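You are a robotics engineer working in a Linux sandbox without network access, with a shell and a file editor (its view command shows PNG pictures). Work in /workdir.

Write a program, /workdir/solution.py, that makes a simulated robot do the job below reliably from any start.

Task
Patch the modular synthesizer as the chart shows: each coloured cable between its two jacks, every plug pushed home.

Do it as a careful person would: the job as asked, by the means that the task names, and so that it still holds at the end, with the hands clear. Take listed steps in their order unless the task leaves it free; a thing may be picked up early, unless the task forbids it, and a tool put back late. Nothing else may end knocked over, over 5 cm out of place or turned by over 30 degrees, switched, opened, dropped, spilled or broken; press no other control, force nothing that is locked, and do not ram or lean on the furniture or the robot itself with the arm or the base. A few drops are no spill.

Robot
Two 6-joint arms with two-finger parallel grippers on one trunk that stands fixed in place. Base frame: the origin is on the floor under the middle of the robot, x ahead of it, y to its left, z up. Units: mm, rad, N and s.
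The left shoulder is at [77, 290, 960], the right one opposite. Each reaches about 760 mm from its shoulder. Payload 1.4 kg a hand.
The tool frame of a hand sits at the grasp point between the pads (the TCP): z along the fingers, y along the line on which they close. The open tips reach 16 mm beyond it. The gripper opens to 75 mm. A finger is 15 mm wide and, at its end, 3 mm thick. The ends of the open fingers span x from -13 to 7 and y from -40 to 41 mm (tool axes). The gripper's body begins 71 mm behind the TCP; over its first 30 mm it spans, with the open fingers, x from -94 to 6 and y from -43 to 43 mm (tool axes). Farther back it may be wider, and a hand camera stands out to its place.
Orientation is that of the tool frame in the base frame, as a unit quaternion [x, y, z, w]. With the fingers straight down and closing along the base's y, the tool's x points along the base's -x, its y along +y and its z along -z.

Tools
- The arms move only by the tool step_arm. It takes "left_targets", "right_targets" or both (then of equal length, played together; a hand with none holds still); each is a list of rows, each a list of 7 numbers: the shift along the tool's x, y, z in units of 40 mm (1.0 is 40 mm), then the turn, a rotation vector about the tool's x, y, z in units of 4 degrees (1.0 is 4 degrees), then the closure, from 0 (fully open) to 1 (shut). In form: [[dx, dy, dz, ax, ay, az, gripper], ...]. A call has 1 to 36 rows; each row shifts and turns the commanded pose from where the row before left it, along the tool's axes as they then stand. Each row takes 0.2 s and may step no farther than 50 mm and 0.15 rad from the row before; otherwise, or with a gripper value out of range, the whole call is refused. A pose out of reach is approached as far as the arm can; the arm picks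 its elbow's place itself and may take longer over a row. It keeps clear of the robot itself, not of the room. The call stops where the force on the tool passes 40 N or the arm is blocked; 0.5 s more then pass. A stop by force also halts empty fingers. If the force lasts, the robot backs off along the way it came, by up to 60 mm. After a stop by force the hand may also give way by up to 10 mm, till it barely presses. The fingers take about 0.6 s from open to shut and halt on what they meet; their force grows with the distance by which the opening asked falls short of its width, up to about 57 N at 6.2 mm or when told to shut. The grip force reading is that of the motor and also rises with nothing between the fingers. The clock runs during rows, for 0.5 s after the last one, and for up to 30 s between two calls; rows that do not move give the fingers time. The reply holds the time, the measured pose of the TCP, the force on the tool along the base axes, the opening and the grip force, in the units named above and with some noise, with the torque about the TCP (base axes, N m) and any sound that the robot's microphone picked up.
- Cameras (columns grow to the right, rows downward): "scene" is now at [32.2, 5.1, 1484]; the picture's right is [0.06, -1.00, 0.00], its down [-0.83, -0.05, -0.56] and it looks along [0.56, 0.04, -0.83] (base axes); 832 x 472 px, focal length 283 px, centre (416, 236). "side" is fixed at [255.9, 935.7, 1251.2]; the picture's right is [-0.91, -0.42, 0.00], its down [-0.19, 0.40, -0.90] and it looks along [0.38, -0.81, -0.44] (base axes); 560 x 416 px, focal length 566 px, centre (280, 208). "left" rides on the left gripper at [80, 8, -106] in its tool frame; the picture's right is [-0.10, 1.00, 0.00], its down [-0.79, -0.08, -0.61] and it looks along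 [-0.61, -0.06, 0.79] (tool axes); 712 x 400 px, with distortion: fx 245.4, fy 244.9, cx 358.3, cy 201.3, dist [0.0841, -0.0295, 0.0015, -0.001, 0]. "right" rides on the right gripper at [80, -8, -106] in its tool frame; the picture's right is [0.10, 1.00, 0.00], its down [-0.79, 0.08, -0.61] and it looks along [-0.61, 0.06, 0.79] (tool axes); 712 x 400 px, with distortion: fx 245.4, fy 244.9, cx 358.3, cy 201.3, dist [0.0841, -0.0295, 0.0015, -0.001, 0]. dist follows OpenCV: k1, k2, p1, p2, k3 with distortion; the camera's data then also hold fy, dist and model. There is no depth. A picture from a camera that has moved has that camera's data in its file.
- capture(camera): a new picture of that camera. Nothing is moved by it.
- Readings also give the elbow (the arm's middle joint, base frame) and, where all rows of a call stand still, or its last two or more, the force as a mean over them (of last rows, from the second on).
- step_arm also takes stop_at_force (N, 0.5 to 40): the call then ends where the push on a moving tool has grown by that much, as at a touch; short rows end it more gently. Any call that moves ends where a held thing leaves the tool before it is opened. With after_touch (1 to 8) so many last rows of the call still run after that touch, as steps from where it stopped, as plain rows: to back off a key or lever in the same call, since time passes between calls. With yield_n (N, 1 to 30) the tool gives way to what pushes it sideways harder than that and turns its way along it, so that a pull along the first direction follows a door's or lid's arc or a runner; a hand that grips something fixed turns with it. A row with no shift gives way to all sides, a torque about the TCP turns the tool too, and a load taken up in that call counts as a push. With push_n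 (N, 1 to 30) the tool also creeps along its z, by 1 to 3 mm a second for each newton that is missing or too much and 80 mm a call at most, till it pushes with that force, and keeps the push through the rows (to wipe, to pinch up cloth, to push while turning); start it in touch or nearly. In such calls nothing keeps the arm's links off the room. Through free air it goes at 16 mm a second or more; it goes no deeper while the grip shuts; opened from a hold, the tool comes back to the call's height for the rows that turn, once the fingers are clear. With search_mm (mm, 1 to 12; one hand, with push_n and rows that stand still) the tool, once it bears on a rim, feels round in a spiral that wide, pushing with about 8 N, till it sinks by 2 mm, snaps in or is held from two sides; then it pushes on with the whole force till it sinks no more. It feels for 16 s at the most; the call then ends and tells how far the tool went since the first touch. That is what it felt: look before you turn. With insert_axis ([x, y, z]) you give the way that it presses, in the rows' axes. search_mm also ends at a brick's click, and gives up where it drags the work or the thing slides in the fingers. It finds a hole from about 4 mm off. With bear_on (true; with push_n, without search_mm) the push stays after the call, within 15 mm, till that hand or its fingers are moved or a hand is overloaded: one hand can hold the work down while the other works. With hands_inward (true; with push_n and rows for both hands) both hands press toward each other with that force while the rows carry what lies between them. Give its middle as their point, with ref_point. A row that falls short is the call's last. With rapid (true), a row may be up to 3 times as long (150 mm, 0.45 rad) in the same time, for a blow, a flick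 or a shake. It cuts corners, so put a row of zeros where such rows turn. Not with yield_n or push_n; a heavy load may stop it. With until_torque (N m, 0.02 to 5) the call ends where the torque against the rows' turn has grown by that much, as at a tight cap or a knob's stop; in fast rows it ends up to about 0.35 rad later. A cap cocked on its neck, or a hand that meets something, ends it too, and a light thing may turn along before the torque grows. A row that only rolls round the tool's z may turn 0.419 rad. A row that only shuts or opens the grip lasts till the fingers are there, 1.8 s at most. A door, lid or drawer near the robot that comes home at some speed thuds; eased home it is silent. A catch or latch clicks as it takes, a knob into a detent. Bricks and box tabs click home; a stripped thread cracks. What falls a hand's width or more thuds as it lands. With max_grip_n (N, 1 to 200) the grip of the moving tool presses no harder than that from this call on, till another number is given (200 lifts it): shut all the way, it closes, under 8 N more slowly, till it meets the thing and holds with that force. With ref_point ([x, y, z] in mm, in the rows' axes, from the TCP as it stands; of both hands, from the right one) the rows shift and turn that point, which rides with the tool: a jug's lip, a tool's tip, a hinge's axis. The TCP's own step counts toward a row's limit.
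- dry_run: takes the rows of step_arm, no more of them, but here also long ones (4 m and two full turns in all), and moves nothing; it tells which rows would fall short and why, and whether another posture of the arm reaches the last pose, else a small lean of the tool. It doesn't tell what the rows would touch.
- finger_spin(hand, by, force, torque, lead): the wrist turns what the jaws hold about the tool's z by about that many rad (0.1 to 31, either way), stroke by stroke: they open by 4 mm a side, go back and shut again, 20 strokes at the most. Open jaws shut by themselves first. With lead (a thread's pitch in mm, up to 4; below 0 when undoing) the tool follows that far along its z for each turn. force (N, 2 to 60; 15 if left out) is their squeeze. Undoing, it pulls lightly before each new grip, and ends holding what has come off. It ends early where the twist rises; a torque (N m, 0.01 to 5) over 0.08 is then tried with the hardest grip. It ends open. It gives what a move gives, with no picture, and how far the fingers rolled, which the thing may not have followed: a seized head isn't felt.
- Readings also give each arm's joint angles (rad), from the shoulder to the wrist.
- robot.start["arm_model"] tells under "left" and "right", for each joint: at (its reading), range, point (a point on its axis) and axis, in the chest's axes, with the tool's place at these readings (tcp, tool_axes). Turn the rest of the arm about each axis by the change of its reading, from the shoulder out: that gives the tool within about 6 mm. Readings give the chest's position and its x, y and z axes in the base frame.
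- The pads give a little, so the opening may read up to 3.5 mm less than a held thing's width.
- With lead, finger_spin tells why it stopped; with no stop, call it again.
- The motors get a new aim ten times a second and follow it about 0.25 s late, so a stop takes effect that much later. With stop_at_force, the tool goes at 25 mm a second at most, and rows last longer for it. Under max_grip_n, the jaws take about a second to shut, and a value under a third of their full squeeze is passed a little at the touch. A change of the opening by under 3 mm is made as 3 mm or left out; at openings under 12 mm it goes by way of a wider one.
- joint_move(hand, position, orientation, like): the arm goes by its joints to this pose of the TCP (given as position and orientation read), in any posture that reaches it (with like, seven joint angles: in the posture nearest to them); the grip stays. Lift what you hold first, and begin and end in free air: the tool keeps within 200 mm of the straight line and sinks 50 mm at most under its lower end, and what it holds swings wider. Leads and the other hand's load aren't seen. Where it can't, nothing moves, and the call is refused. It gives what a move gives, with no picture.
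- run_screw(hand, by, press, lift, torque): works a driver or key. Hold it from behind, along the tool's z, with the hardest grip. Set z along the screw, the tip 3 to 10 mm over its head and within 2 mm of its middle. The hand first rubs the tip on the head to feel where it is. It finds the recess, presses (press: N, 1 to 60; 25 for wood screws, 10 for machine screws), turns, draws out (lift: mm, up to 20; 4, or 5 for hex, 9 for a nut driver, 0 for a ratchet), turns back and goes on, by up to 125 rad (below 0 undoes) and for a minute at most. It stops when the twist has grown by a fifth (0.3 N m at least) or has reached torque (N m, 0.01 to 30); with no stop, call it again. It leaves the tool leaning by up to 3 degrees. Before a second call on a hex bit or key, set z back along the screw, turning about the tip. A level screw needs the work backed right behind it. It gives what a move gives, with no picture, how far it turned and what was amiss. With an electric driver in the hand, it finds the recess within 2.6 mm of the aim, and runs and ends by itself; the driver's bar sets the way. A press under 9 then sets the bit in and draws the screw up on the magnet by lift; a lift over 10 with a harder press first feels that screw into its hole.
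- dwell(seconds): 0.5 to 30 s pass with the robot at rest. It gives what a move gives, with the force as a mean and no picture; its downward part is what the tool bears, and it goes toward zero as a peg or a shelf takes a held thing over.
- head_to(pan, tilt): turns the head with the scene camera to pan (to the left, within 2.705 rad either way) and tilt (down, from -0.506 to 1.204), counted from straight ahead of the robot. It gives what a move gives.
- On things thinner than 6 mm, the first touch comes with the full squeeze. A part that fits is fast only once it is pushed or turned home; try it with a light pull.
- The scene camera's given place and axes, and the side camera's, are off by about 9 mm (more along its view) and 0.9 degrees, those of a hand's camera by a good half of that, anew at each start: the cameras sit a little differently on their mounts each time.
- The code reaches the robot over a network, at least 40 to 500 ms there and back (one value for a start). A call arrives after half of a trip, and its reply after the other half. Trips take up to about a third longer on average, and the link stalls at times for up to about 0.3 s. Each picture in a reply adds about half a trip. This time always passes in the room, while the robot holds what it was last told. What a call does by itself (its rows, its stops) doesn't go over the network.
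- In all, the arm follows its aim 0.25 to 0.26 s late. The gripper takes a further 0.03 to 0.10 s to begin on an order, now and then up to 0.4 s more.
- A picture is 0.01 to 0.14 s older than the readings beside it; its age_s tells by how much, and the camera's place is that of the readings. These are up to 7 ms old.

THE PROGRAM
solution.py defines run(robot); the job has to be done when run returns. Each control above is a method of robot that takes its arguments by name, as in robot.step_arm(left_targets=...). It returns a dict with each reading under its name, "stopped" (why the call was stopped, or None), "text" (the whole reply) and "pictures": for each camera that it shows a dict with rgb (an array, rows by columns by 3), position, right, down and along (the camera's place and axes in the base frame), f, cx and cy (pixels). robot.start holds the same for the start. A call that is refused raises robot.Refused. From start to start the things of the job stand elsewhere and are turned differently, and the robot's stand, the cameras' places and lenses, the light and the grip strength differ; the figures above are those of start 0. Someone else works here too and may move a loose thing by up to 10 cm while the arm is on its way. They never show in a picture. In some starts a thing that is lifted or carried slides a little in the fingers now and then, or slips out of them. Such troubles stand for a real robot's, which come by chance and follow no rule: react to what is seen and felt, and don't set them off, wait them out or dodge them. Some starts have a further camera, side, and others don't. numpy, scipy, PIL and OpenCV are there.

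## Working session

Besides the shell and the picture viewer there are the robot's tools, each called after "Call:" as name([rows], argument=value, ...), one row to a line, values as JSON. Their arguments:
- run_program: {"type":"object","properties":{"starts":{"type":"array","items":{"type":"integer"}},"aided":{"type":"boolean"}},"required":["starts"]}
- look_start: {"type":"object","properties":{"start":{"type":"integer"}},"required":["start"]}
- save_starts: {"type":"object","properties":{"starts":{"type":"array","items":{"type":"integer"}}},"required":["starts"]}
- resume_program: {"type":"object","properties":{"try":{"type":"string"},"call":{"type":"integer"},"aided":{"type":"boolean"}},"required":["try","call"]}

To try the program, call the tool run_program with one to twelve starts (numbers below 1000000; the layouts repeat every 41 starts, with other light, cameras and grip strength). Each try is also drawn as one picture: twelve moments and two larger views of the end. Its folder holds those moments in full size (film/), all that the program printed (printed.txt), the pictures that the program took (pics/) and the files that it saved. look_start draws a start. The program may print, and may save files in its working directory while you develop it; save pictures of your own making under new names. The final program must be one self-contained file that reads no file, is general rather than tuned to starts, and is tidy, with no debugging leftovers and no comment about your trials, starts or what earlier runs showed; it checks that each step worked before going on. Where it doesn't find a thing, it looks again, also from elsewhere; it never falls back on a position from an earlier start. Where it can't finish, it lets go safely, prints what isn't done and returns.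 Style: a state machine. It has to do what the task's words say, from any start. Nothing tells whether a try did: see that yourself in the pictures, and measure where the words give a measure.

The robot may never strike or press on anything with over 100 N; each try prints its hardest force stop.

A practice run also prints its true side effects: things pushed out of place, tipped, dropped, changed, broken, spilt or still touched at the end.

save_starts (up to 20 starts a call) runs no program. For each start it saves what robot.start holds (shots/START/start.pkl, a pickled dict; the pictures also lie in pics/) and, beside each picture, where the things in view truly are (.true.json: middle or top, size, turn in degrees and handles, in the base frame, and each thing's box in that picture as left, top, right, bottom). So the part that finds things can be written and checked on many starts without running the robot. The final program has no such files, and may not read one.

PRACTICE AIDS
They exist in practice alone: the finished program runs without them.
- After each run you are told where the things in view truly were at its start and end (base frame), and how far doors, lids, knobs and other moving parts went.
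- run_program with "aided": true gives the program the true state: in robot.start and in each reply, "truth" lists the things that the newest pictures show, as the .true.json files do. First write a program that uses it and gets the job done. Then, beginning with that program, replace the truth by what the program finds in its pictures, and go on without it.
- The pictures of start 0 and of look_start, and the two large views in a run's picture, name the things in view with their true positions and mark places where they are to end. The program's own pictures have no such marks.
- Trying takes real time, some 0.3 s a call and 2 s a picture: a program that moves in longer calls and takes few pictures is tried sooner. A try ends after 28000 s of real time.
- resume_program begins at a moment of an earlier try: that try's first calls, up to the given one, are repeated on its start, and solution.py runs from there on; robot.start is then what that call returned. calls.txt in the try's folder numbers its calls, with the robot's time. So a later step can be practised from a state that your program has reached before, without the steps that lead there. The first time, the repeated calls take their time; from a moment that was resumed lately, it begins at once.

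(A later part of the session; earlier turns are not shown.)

Call:
run_program(starts=[1004,11056,2071,220,3097,5026,7036,9046])

```text
start 1004: the program ran to its end; ended at 957 s after 641 calls; force stops 0; side effects: none; picture: runs/032_start1004/film.png
truly, at the start (base frame, mm): yellow synth cable middle [478.0, 45.0, 751.0]; yellow mini plug middle [366.0, 52.0, 754.0], turned -84.0 degrees; yellow mini plug middle [370.0, 16.0, 754.0], turned -84.0 degrees; red synth cable middle [485.0, -25.0, 751.0]; red mini plug middle [373.0, -18.0, 754.0], turned -84.0 degrees; red mini plug middle [377.0, -54.0, 754.0], turned -84.0 degrees; blue synth cable middle [499.0, -164.0, 751.0]; blue mini plug middle [387.0, -157.0, 754.0], turned -84.0 degrees; blue mini plug middle [391.0, -193.0, 754.0], turned -84.0 degrees; green synth cable middle [472.0, 114.0, 751.0]; green mini plug middle [359.0, 121.0, 754.0], turned -84.0 degrees; green mini plug middle [363.0, 86.0, 754.0], turned -84.0 degrees; purple synth cable middle [492.0, -94.0, 751.0]; purple mini plug middle [380.0, -88.0, 754.0], turned -84.0 degrees; purple mini plug middle [384.0, -123.0, 754.0], turned -84.0 degrees; cable board middle [459.0, -27.0, 744.0], turned -84.0 degrees
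truly, at the end (base frame, mm): yellow synth cable middle [511.0, 490.0, 823.0]; yellow mini plug middle [445.0, 451.0, 799.0], turned -10.0 degrees; yellow mini plug middle [448.0, 517.0, 799.0], turned 59.0 degrees; red synth cable middle [467.0, 365.0, 830.0]; red mini plug middle [442.0, 385.0, 799.0], turned -5.0 degrees; red mini plug middle [444.0, 418.0, 799.0], turned -42.0 degrees; blue synth cable middle [497.0, 313.0, 828.0]; blue mini plug middle [436.0, 253.0, 799.0], turned -4.0 degrees; blue mini plug middle [441.0, 352.0, 799.0], turned 66.0 degrees; green synth cable middle [502.0, 409.0, 819.0]; green mini plug middle [489.0, 499.0, 799.0], turned -21.0 degrees; green mini plug middle [439.0, 319.0, 799.0], turned -2.0 degrees; purple synth cable middle [516.0, 292.0, 821.0]; purple mini plug middle [477.0, 235.0, 799.0], turned -7.0 degrees; purple mini plug middle [438.0, 286.0, 799.0], turned 59.0 degrees; modular synthesizer middle [491.0, 366.0, 765.0], turned -93.0 degrees
truly, parts that move: modular decay knob turns from 0 (shut) to 270 (open) degrees: 181 at the start, 181 to 181 on the way, 181 at the end; modular tune knob turns from 0 (shut) to 270 (open) degrees: 107 at the start, 107 to 107 on the way, 107 at the end; modular cutoff knob turns from 0 (shut) to 270 (open) degrees: 144 at the start, 144 to 144 on the way, 144 at the end; modular gain knob turns from 0 (shut) to 270 (open) degrees: 218 at the start, 218 to 218 on the way, 218 at the end; modular tempo knob turns from 0 (shut) to 270 (open) degrees: 70 at the start, 70 to 70 on the way, 70 at the end
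green, pick: the plug slipped out of the right hand
green, pick: the fingers did not get the pin
red, carry: the plug slipped out of the right hand
red, carry: the plug slipped out of the left hand
The patch is complete.

start 11056: the program ran to its end; ended at 1171 s after 699 calls; force stops 0; side effects: none; picture: runs/032_start11056/film.png
truly, at the start (base frame, mm): yellow synth cable middle [565.0, -31.0, 751.0]; yellow mini plug middle [454.0, -17.0, 754.0], turned -88.0 degrees; yellow mini plug middle [455.0, -53.0, 754.0], turned -88.0 degrees; red synth cable middle [568.0, -101.0, 751.0]; red mini plug middle [457.0, -87.0, 754.0], turned -88.0 degrees; red mini plug middle [458.0, -123.0, 754.0], turned -88.0 degrees; blue synth cable middle [574.0, -241.0, 751.0]; blue mini plug middle [462.0, -227.0, 754.0], turned -88.0 degrees; blue mini plug middle [464.0, -263.0, 754.0], turned -88.0 degrees; green synth cable middle [563.0, 39.0, 751.0]; green mini plug middle [451.0, 52.0, 754.0], turned -88.0 degrees; green mini plug middle [452.0, 17.0, 754.0], turned -88.0 degrees; purple synth cable middle [571.0, -171.0, 751.0]; purple mini plug middle [459.0, -157.0, 754.0], turned -88.0 degrees; purple mini plug middle [461.0, -193.0, 754.0], turned -88.0 degrees; cable board middle [541.0, -102.0, 744.0], turned -88.0 degrees
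truly, at the end (base frame, mm): yellow synth cable middle [581.0, 441.0, 830.0]; yellow mini plug middle [509.0, 415.0, 799.0], turned -11.0 degrees; yellow mini plug middle [523.0, 479.0, 799.0], turned 45.0 degrees; red synth cable middle [550.0, 337.0, 814.0]; red mini plug middle [495.0, 350.0, 799.0], turned -5.0 degrees; red mini plug middle [502.0, 383.0, 799.0], turned 33.0 degrees; blue synth cable middle [535.0, 271.0, 830.0]; blue mini plug middle [467.0, 221.0, 799.0], turned -5.0 degrees; blue mini plug middle [488.0, 318.0, 799.0], turned 58.0 degrees; green synth cable middle [561.0, 364.0, 814.0]; green mini plug middle [481.0, 286.0, 799.0], turned -10.0 degrees; green mini plug middle [560.0, 454.0, 799.0], turned 50.0 degrees; purple synth cable middle [552.0, 246.0, 821.0]; purple mini plug middle [505.0, 196.0, 799.0], turned -14.0 degrees; purple mini plug middle [474.0, 254.0, 799.0], turned 49.0 degrees; modular synthesizer middle [540.0, 324.0, 765.0], turned -102.0 degrees
truly, parts that move: modular gain knob turns from 0 (shut) to 270 (open) degrees: 218 at the start, 218 to 218 on the way, 218 at the end; modular decay knob turns from 0 (shut) to 270 (open) degrees: 181 at the start, 181 to 181 on the way, 181 at the end; modular tempo knob turns from 0 (shut) to 270 (open) degrees: 70 at the start, 70 to 70 on the way, 70 at the end; modular tune knob turns from 0 (shut) to 270 (open) degrees: 107 at the start, 107 to 107 on the way, 107 at the end; modular cutoff knob turns from 0 (shut) to 270 (open) degrees: 144 at the start, 144 to 144 on the way, 144 at the end
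red, take: the plug slipped out of the left hand
red, catch: the free plug does not hang where it can be taken
red, catch: the fingers did not get the hanging plug's pin
red, take: the plug is not seen in the right hand
red, take: the plug is not seen in the right hand
red, take: the plug is not seen in the right hand
The patch is complete.

start 2071: the program ran to its end; ended at 1342 s after 886 calls; force stops 0; side effects: none; picture: runs/032_start2071/film.png
truly, at the start (base frame, mm): yellow synth cable middle [551.0, 29.0, 751.0]; yellow mini plug middle [440.0, 49.0, 754.0], turned -91.0 degrees; yellow mini plug middle [439.0, 13.0, 754.0], turned -91.0 degrees; red synth cable middle [549.0, -41.0, 751.0]; red mini plug middle [439.0, -21.0, 754.0], turned -91.0 degrees; red mini plug middle [438.0, -57.0, 754.0], turned -91.0 degrees; blue synth cable middle [547.0, -181.0, 751.0]; blue mini plug middle [437.0, -161.0, 754.0], turned -91.0 degrees; blue mini plug middle [436.0, -197.0, 754.0], turned -91.0 degrees; green synth cable middle [552.0, 99.0, 751.0]; green mini plug middle [441.0, 119.0, 754.0], turned -91.0 degrees; green mini plug middle [440.0, 83.0, 754.0], turned -91.0 degrees; purple synth cable middle [548.0, -111.0, 751.0]; purple mini plug middle [438.0, -91.0, 754.0], turned -91.0 degrees; purple mini plug middle [437.0, -127.0, 754.0], turned -91.0 degrees; modular gain knob middle [477.0, 201.0, 796.0], turned to 218.0 degrees (shut 0.0, open 270.0)
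truly, at the end (base frame, mm): yellow synth cable middle [398.0, 70.0, 757.0]; yellow mini plug middle [452.0, 55.0, 754.0], turned 148.0 degrees; yellow mini plug middle [388.0, 89.0, 745.0], turned -176.0 degrees; red synth cable middle [497.0, 378.0, 823.0]; red mini plug middle [425.0, 365.0, 799.0], turned -37.0 degrees; red mini plug middle [431.0, 397.0, 799.0], turned 50.0 degrees; blue synth cable middle [466.0, 284.0, 828.0]; blue mini plug middle [397.0, 236.0, 799.0], turned -6.0 degrees; blue mini plug middle [417.0, 332.0, 799.0], turned 56.0 degrees; green synth cable middle [485.0, 379.0, 812.0]; green mini plug middle [410.0, 300.0, 799.0], turned -19.0 degrees; green mini plug middle [490.0, 469.0, 799.0], turned 138.0 degrees; purple synth cable middle [482.0, 260.0, 820.0]; purple mini plug middle [434.0, 211.0, 799.0], turned -17.0 degrees; purple mini plug middle [404.0, 268.0, 799.0], turned 42.0 degrees; modular synthesizer middle [470.0, 338.0, 765.0], turned -102.0 degrees
truly, parts that move: modular gain knob turns from 0 (shut) to 270 (open) degrees: 218 at the start, 218 to 218 on the way, 218 at the end; modular cutoff knob turns from 0 (shut) to 270 (open) degrees: 144 at the start, 144 to 144 on the way, 144 at the end; modular decay knob turns from 0 (shut) to 270 (open) degrees: 181 at the start, 181 to 181 on the way, 181 at the end; modular tune knob turns from 0 (shut) to 270 (open) degrees: 107 at the start, 107 to 107 on the way, 107 at the end; modular tempo knob turns from 0 (shut) to 270 (open) degrees: 70 at the start, 70 to 70 on the way, 70 at the end
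green, take: the plug slipped out of the right hand
yellow, verify: the plug slipped out of the right hand
yellow, take: the plug is not seen in the right hand
yellow, take: the plug is not seen in the right hand
yellow, take: the plug is not seen in the right hand
yellow, take: the left hand did not get the plug
yellow, catch: the free plug does not hang where it can be taken
yellow, catch: the free plug does not hang where it can be taken
yellow, hang: the plug slipped out of the left hand
yellow, catch: the free plug does not hang where it can be taken
red, pick: the plug slipped out of the left hand
Not done: yellow in OSCILLATOR PITCH, yellow in STEPS PITCH

start 220: the program ran to its end; ended at 1176 s after 786 calls; force stops 0; side effects: none; picture: runs/032_start220/film.png
truly, at the start (base frame, mm): yellow synth cable middle [622.0, -37.0, 751.0]; yellow mini plug middle [511.0, -21.0, 754.0], turned -89.0 degrees; yellow mini plug middle [511.0, -57.0, 754.0], turned -89.0 degrees; red synth cable middle [623.0, -107.0, 751.0]; red mini plug middle [512.0, -91.0, 754.0], turned -89.0 degrees; red mini plug middle [512.0, -127.0, 754.0], turned -89.0 degrees; blue synth cable middle [625.0, -247.0, 751.0]; blue mini plug middle [514.0, -231.0, 754.0], turned -89.0 degrees; blue mini plug middle [515.0, -267.0, 754.0], turned -89.0 degrees; green synth cable middle [621.0, 33.0, 751.0]; green mini plug middle [510.0, 49.0, 754.0], turned -89.0 degrees; green mini plug middle [510.0, 13.0, 754.0], turned -89.0 degrees; purple synth cable middle [624.0, -177.0, 751.0]; purple mini plug middle [513.0, -161.0, 754.0], turned -89.0 degrees; purple mini plug middle [514.0, -197.0, 754.0], turned -89.0 degrees; modular gain knob middle [531.0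, 163.0, 796.0], turned to 218.0 degrees (shut 0.0, open 270.0)
truly, at the end (base frame, mm): yellow synth cable middle [554.0, 418.0, 828.0]; yellow mini plug middle [483.0, 389.0, 799.0], turned -11.0 degrees; yellow mini plug middle [494.0, 454.0, 799.0], turned 75.0 degrees; red synth cable middle [542.0, 350.0, 826.0]; red mini plug middle [472.0, 324.0, 799.0], turned -8.0 degrees; red mini plug middle [477.0, 356.0, 799.0], turned 49.0 degrees; blue synth cable middle [515.0, 248.0, 831.0]; blue mini plug middle [449.0, 194.0, 799.0], turned -1.0 degrees; blue mini plug middle [466.0, 291.0, 799.0], turned 49.0 degrees; green synth cable middle [527.0, 346.0, 816.0]; green mini plug middle [460.0, 259.0, 799.0], turned -10.0 degrees; green mini plug middle [533.0, 431.0, 799.0], turned -39.0 degrees; purple synth cable middle [532.0, 226.0, 822.0]; purple mini plug middle [488.0, 170.0, 799.0], turned -5.0 degrees; purple mini plug middle [455.0, 226.0, 799.0], turned 55.0 degrees; modular tempo knob middle [576.0, 423.0, 796.0], turned to 70.0 degrees (shut 0.0, open 270.0)
truly, parts that move: modular gain knob turns from 0 (shut) to 270 (open) degrees: 218 at the start, 218 to 218 on the way, 218 at the end; modular tempo knob turns from 0 (shut) to 270 (open) degrees: 70 at the start, 70 to 70 on the way, 70 at the end; modular cutoff knob turns from 0 (shut) to 270 (open) degrees: 144 at the start, 144 to 144 on the way, 144 at the end; modular decay knob turns from 0 (shut) to 270 (open) degrees: 181 at the start, 181 to 181 on the way, 181 at the end; modular tune knob turns from 0 (shut) to 270 (open) degrees: 107 at the start, 107 to 107 on the way, 107 at the end
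green, pick: the fingers did not get the pin
green, take: the plug slipped out of the left hand
green, carry: the plug slipped out of the left hand
green, catch: the fingers did not get the hanging plug's pin
The patch is complete.

start 3097: the program ran to its end; ended at 1063 s after 670 calls; force stops 0; side effects: none; picture: runs/032_start3097/film.png
truly, at the start (base frame, mm): yellow synth cable middle [516.0, 24.0, 751.0]; yellow mini plug middle [409.0, 59.0, 754.0], turned -99.0 degrees; yellow mini plug middle [404.0, 24.0, 754.0], turned -99.0 degrees; red synth cable middle [505.0, -45.0, 751.0]; red mini plug middle [399.0, -10.0, 754.0], turned -99.0 degrees; red mini plug middle [393.0, -45.0, 754.0], turned -99.0 degrees; blue synth cable middle [484.0, -183.0, 751.0]; blue mini plug middle [377.0, -148.0, 754.0], turned -99.0 degrees; blue mini plug middle [371.0, -184.0, 754.0], turned -99.0 degrees; green synth cable middle [527.0, 93.0, 751.0]; green mini plug middle [420.0, 128.0, 754.0], turned -99.0 degrees; green mini plug middle [415.0, 93.0, 754.0], turned -99.0 degrees; purple synth cable middle [494.0, -114.0, 751.0]; purple mini plug middle [388.0, -79.0, 754.0], turned -99.0 degrees; purple mini plug middle [382.0, -115.0, 754.0], turned -99.0 degrees; modular gain knob middle [510.0, 218.0, 796.0], turned to 218.0 degrees (shut 0.0, open 270.0)
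truly, at the end (base frame, mm): yellow synth cable middle [442.0, 459.0, 812.0]; yellow mini plug middle [457.0, 443.0, 799.0], turned -14.0 degrees; yellow mini plug middle [467.0, 509.0, 799.0], turned -155.0 degrees; red synth cable middle [517.0, 406.0, 824.0]; red mini plug middle [447.0, 378.0, 799.0], turned -10.0 degrees; red mini plug middle [452.0, 411.0, 799.0], turned 54.0 degrees; blue synth cable middle [481.0, 292.0, 857.0]; blue mini plug middle [442.0, 345.0, 799.0], turned -120.0 degrees; blue mini plug middle [427.0, 248.0, 799.0], turned 85.0 degrees; green synth cable middle [513.0, 395.0, 815.0]; green mini plug middle [437.0, 313.0, 799.0], turned -13.0 degrees; green mini plug middle [506.0, 486.0, 799.0], turned 63.0 degrees; purple synth cable middle [509.0, 283.0, 830.0]; purple mini plug middle [466.0, 225.0, 799.0], turned -16.0 degrees; purple mini plug middle [432.0, 280.0, 799.0], turned 56.0 degrees; modular synthesizer middle [494.0, 354.0, 765.0], turned -99.0 degrees
truly, parts that move: modular gain knob turns from 0 (shut) to 270 (open) degrees: 218 at the start, 218 to 218 on the way, 218 at the end; modular cutoff knob turns from 0 (shut) to 270 (open) degrees: 144 at the start, 144 to 144 on the way, 144 at the end; modular decay knob turns from 0 (shut) to 270 (open) degrees: 181 at the start, 181 to 181 on the way, 181 at the end; modular tempo knob turns from 0 (shut) to 270 (open) degrees: 70 at the start, 70 to 70 on the way, 70 at the end; modular tune knob turns from 0 (shut) to 270 (open) degrees: 107 at the start, 107 to 107 on the way, 107 at the end
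yellow, carry: the plug slipped out of the left hand
blue, carry: the plug slipped out of the right hand
blue, carry: the plug slipped out of the left hand
blue, seat: the plug does not go home
The patch is complete.

start 5026: the program ran to its end; ended at 1075 s after 592 calls; force stops 0; side effects: none; picture: runs/032_start5026/film.png
truly, at the start (base frame, mm): yellow synth cable middle [579.0, 59.0, 751.0]; yellow mini plug middle [468.0, 75.0, 754.0], turned -89.0 degrees; yellow mini plug middle [469.0, 39.0, 754.0], turned -89.0 degrees; red synth cable middle [581.0, -11.0, 751.0]; red mini plug middle [469.0, 5.0, 754.0], turned -89.0 degrees; red mini plug middle [470.0, -31.0, 754.0], turned -89.0 degrees; blue synth cable middle [583.0, -151.0, 751.0]; blue mini plug middle [472.0, -135.0, 754.0], turned -89.0 degrees; blue mini plug middle [473.0, -171.0, 754.0], turned -89.0 degrees; green synth cable middle [578.0, 129.0, 751.0]; green mini plug middle [467.0, 145.0, 754.0], turned -89.0 degrees; green mini plug middle [467.0, 109.0, 754.0], turned -89.0 degrees; purple synth cable middle [582.0, -81.0, 751.0]; purple mini plug middle [471.0, -65.0, 754.0], turned -89.0 degrees; purple mini plug middle [471.0, -101.0, 754.0], turned -89.0 degrees; modular gain knob middle [624.0, 268.0, 796.0], turned to 218.0 degrees (shut 0.0, open 270.0)
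truly, at the end (base frame, mm): yellow synth cable middle [509.0, 501.0, 801.0]; yellow mini plug middle [528.0, 478.0, 799.0], turned -6.0 degrees; yellow mini plug middle [525.0, 544.0, 799.0], turned 29.0 degrees; red synth cable middle [596.0, 444.0, 825.0]; red mini plug middle [531.0, 412.0, 799.0], turned 9.0 degrees; red mini plug middle [530.0, 445.0, 799.0], turned 90.0 degrees; blue synth cable middle [599.0, 339.0, 833.0]; blue mini plug middle [538.0, 280.0, 799.0], turned -9.0 degrees; blue mini plug middle [533.0, 379.0, 799.0], turned 65.0 degrees; green synth cable middle [574.0, 449.0, 820.0]; green mini plug middle [568.0, 530.0, 799.0], turned 144.0 degrees; green mini plug middle [534.0, 346.0, 799.0], turned -2.0 degrees; purple synth cable middle [608.0, 331.0, 824.0]; purple mini plug middle [580.0, 266.0, 799.0], turned 1.0 degrees; purple mini plug middle [536.0, 313.0, 799.0], turned 88.0 degrees; modular synthesizer middle [582.0, 398.0, 765.0], turned -87.0 degrees
truly, parts that move: modular gain knob turns from 0 (shut) to 270 (open) degrees: 218 at the start, 218 to 218 on the way, 218 at the end; modular decay knob turns from 0 (shut) to 270 (open) degrees: 181 at the start, 181 to 181 on the way, 181 at the end; modular tempo knob turns from 0 (shut) to 270 (open) degrees: 70 at the start, 70 to 70 on the way, 70 at the end; modular tune knob turns from 0 (shut) to 270 (open) degrees: 107 at the start, 107 to 107 on the way, 107 at the end; modular cutoff knob turns from 0 (shut) to 270 (open) degrees: 144 at the start, 144 to 144 on the way, 144 at the end
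green, present: the plug slipped out of the right hand
yellow, verify: the plug slipped out of the right hand
The patch is complete.

start 7036: the program ran to its end; ended at 1482 s after 971 calls; force stops 1, the hardest at 40 N; side effects: none; picture: runs/032_start7036/film.png
truly, at the start (base frame, mm): yellow synth cable middle [511.0, -56.0, 751.0]; yellow mini plug middle [399.0, -53.0, 754.0], turned -83.0 degrees; yellow mini plug middle [403.0, -88.0, 754.0], turned -83.0 degrees; red synth cable middle [520.0, -125.0, 751.0]; red mini plug middle [408.0, -122.0, 754.0], turned -83.0 degrees; red mini plug middle [412.0, -158.0, 754.0], turned -83.0 degrees; blue synth cable middle [538.0, -264.0, 751.0]; blue mini plug middle [426.0, -261.0, 754.0], turned -83.0 degrees; blue mini plug middle [431.0, -296.0, 754.0], turned -83.0 degrees; green synth cable middle [502.0, 13.0, 751.0]; green mini plug middle [389.0, 17.0, 754.0], turned -83.0 degrees; green mini plug middle [394.0, -19.0, 754.0], turned -83.0 degrees; purple synth cable middle [529.0, -195.0, 751.0]; purple mini plug middle [417.0, -191.0, 754.0], turned -83.0 degrees; purple mini plug middle [422.0, -227.0, 754.0], turned -83.0 degrees; cable board middle [493.0, -129.0, 744.0], turned -83.0 degrees
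truly, at the end (base frame, mm): yellow synth cable middle [436.0, 381.0, 805.0]; yellow mini plug middle [440.0, 374.0, 799.0], turned -20.0 degrees; yellow mini plug middle [453.0, 439.0, 799.0], turned -156.0 degrees; red synth cable middle [499.0, 326.0, 818.0]; red mini plug middle [434.0, 341.0, 799.0], turned -80.0 degrees; red mini plug middle [428.0, 309.0, 799.0], turned -12.0 degrees; blue synth cable middle [473.0, 227.0, 821.0]; blue mini plug middle [403.0, 180.0, 799.0], turned -3.0 degrees; blue mini plug middle [422.0, 277.0, 799.0], turned 47.0 degrees; green synth cable middle [494.0, 324.0, 816.0]; green mini plug middle [415.0, 244.0, 799.0], turned -11.0 degrees; green mini plug middle [491.0, 415.0, 799.0], turned 46.0 degrees; purple synth cable middle [384.0, 176.0, 800.0]; purple mini plug middle [441.0, 155.0, 799.0], turned -164.0 degrees; purple mini plug middle [409.0, 212.0, 799.0], turned -125.0 degrees; modular tempo knob middle [534.0, 406.0, 796.0], turned to 70.0 degrees (shut 0.0, open 270.0)
truly, parts that move: modular tempo knob turns from 0 (shut) to 270 (open) degrees: 70 at the start, 70 to 70 on the way, 70 at the end; modular cutoff knob turns from 0 (shut) to 270 (open) degrees: 144 at the start, 144 to 144 on the way, 144 at the end; modular tune knob turns from 0 (shut) to 270 (open) degrees: 107 at the start, 107 to 107 on the way, 107 at the end; modular decay knob turns from 0 (shut) to 270 (open) degrees: 181 at the start, 181 to 181 on the way, 181 at the end; modular gain knob turns from 0 (shut) to 270 (open) degrees: 218 at the start, 218 to 218 on the way, 218 at the end
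yellow, aim: the plug slipped out of the left hand
red, pick: the plug slipped out of the right hand
purple, carry: the plug slipped out of the left hand
purple, take: the plug is not seen in the right hand
purple, take: the plug is not seen in the right hand
purple, take: the plug is not seen in the right hand
purple, recover: a hand was stopped on its way
purple, catch: the free plug does not hang where it can be taken
purple, catch: the free plug does not hang where it can be taken
purple, catch: the free plug does not hang where it can be taken
purple, catch: the free plug does not hang where it can be taken
The patch is complete.

start 9046: the program ran to its end; ended at 1819 s after 1081 calls; force stops 1, the hardest at 40 N; side effects: none; picture: runs/032_start9046/film.png
truly, at the start (base frame, mm): yellow synth cable middle [494.0, -80.0, 751.0]; yellow mini plug middle [383.0, -66.0, 754.0], turned -88.0 degrees; yellow mini plug middle [384.0, -102.0, 754.0], turned -88.0 degrees; red synth cable middle [497.0, -149.0, 751.0]; red mini plug middle [385.0, -136.0, 754.0], turned -88.0 degrees; red mini plug middle [386.0, -172.0, 754.0], turned -88.0 degrees; blue synth cable middle [502.0, -289.0, 751.0]; blue mini plug middle [390.0, -276.0, 754.0], turned -88.0 degrees; blue mini plug middle [392.0, -311.0, 754.0], turned -88.0 degrees; green synth cable middle [492.0, -10.0, 751.0]; green mini plug middle [380.0, 4.0, 754.0], turned -88.0 degrees; green mini plug middle [381.0, -32.0, 754.0], turned -88.0 degrees; purple synth cable middle [499.0, -220.0, 751.0]; purple mini plug middle [388.0, -206.0, 754.0], turned -88.0 degrees; purple mini plug middle [389.0, -242.0, 754.0], turned -88.0 degrees; cable board middle [470.0,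 -151.0, 744.0], turned -88.0 degrees
truly, at the end (base frame, mm): yellow synth cable middle [487.0, 428.0, 817.0]; yellow mini plug middle [443.0, 427.0, 799.0], turned -79.0 degrees; yellow mini plug middle [443.0, 361.0, 799.0], turned -2.0 degrees; red synth cable middle [423.0, 308.0, 817.0]; red mini plug middle [443.0, 295.0, 802.0], turned -6.0 degrees; red mini plug middle [443.0, 328.0, 799.0], turned -142.0 degrees; blue synth cable middle [433.0, 223.0, 807.0]; blue mini plug middle [444.0, 163.0, 799.0], turned -12.0 degrees; blue mini plug middle [444.0, 262.0, 799.0], turned 78.0 degrees; green synth cable middle [507.0, 320.0, 814.0]; green mini plug middle [444.0, 229.0, 799.0], turned 0.0 degrees; green mini plug middle [485.0, 411.0, 799.0], turned 55.0 degrees; purple synth cable middle [520.0, 211.0, 831.0]; purple mini plug middle [486.0, 147.0, 799.0], turned 1.0 degrees; purple mini plug middle [444.0, 196.0, 799.0], turned 71.0 degrees; modular tempo knob middle [529.0, 411.0, 796.0], turned to 70.0 degrees (shut 0.0, open 270.0)
truly, parts that move: modular tempo knob turns from 0 (shut) to 270 (open) degrees: 70 at the start, 70 to 70 on the way, 70 at the end; modular decay knob turns from 0 (shut) to 270 (open) degrees: 181 at the start, 181 to 181 on the way, 181 at the end; modular tune knob turns from 0 (shut) to 270 (open) degrees: 107 at the start, 107 to 107 on the way, 107 at the end; modular gain knob turns from 0 (shut) to 270 (open) degrees: 218 at the start, 218 to 218 on the way, 218 at the end; modular cutoff knob turns from 0 (shut) to 270 (open) degrees: 144 at the start, 144 to 144 on the way, 144 at the end
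yellow, take: the plug slipped out of the right hand
red, probe: fake
red, probe: the pin does not find the jack
red, probe: the pin does not find the jack
blue, take: the plug slipped out of the right hand
blue, take: a hand was stopped on its way
The patch is complete.
```

```bash
cd /workdir && ls && wc -l src/* && cat final.sh build.sh && cat tmp/sum.sh tmp/L && cat tmp/chaos.py
```

```text
build.sh
final.sh
pics
runs
shots
solution.py
src
start0
tmp
    7 src/0_doc.py
  166 src/a_head.py
  235 src/b_panel.py
  322 src/c_arm.py
  135 src/d_plug.py
  747 src/e_job.py
    3 src/y_run.py
   74 src/z_dev.py
 1689 total
#!/bin/bash
cd /workdir
cat src/0_doc.py src/a_head.py src/b_panel.py src/c_arm.py src/d_plug.py src/e_job.py src/y_run.py | grep -v '#D$' | python3 -c "
import sys,re
s=sys.stdin.read()
s=re.sub(r'\n{4,}','\n\n\n',s)
open('solution.py','w').write(s)"
python3 -c "import ast;ast.parse(open('solution.py').read())"
python3 -m pyflakes solution.py 2>/dev/null
wc solution.py
#!/bin/bash
# usage: build.sh [checkpoint [state]]
cd /workdir
cat src/a_head.py src/b_panel.py src/c_arm.py src/d_plug.py src/e_job.py src/z_dev.py > solution.py
echo "RESUME='$( [ -n "$1" ] && realpath $1)';RESUME_STATE='$2'" >> solution.py
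[ -f tmp/extra.py ] && cat tmp/extra.py >> solution.py
python3 -c "import ast;ast.parse(open('solution.py').read())"
#!/bin/bash
# sum.sh RUN
for d in /workdir/runs/$(printf %03d $1)_start*; do f=$d/log.txt; echo "== ${d##*start}: probes $(grep -c '===== probe' $f) shifts $(grep -c '===== shift' $f) lays $(grep -c '===== lay' $f) picks $(grep -c '\] gap ' $f) min take $(grep -E '\] take ' $f | awk '{print $5}' | sort -n | head -1) aim $(grep -E '\] aim ' $f | awk '{print $5}' | sort -n | head -1) marks $(grep -E '\] landmarks ' $f | awk '{print $5}' | sort -n | head -1) nosnap $(grep -E '\] seat .*False' $f | wc -l) maxstand $(grep -E ' standing ' $f | awk '$(NF-1)>0.55{print $NF}' | sort -n | tail -1) $(grep -E '\] (panel|chart) ' $f | awk '{printf "%s %s ", $4, $5}')"; grep -E "FAULT|SETBACK|===== (lay|unplug|set_down|relocate|shift)|left the tool|thud|pop|slid|passed 40|40 N" $f | cut -c1-260; done
#!/bin/bash
awk -F'[[ ]' -v a=$3 -v b=$4 '$2>=a && $2<=b' /workdir/runs/$(printf %03d $1)_start$2/log.txt | sed -E 's/ w[0-9]+\]/]/; s/ +/ /g' | grep -E "${5:-.}" | cut -c1-${W:-130}
import random as _r
JOB=[None]; STATE=[None]; FAULTS=[0]; RND=_r.Random(os.urandom(8)); MAXF=3
P_DROP=dict(pick=0.04,present=0.06,take=0.025,carry=0.05,aim=0.02,probe=0.004,verify=0.03,hang=0.03,catch=0.005)
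_ck=checkpoint
def checkpoint(job,state):
    JOB[0]=job; STATE[0]=state; _ck(job,state)
    if FAULTS[0]>=MAXF: return
    if state=='probe' and RND.random()<0.015:
        job.setbacks_in_a_row=3; log('FAULT bad hold'); FAULTS[0]+=1; job.probe=lambda: (job.__dict__.pop('probe'), (_ for _ in ()).throw(Setback('fake')))
    if state=='take' and RND.random()<0.02:
        job.setbacks_in_a_row=3; log('FAULT bad R hold'); FAULTS[0]+=1; job.take=lambda: (job.__dict__.pop('take'), (_ for _ in ()).throw(Setback('fake')))
    if state=='seat' and RND.random()<0.03:
        log('FAULT weak push'); FAULTS[0]+=1
        def weak():
            job.__dict__.pop('seat'); job.press=lambda side,depth,step,force: Job.press(job,side,max(1.5,min(depth,job.tip()[2]+11)),step,9)
            try: return job.seat()
            finally: job.__dict__.pop('press')
        job.seat=weak
_play2=Rig.play
def play2(self,paths,rest=0,**kw):
    job=JOB[0]; held=[s for s in SIDES if job and job.grips[s]]; n=len(next(iter(paths.values())))
    if held and n>=2 and FAULTS[0]<MAXF and RND.random()<P_DROP.get(STATE[0],0):
        k=RND.randint(1,n); side=RND.choice(held); FAULTS[0]+=1
        _play2(self,{s:p[:k] for s,p in paths.items()},0,**kw); log('FAULT drop',side,STATE[0],k,n,self.pose(side).p)
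        r=self.robot.step_arm(**{side+'_targets':[[0]*6+[0.65]]*4}); r=_play2(self,{side:[]},4); r['stopped']='fake'; return r
    return _play2(self,paths,rest,**kw)
Rig.play=play2
```

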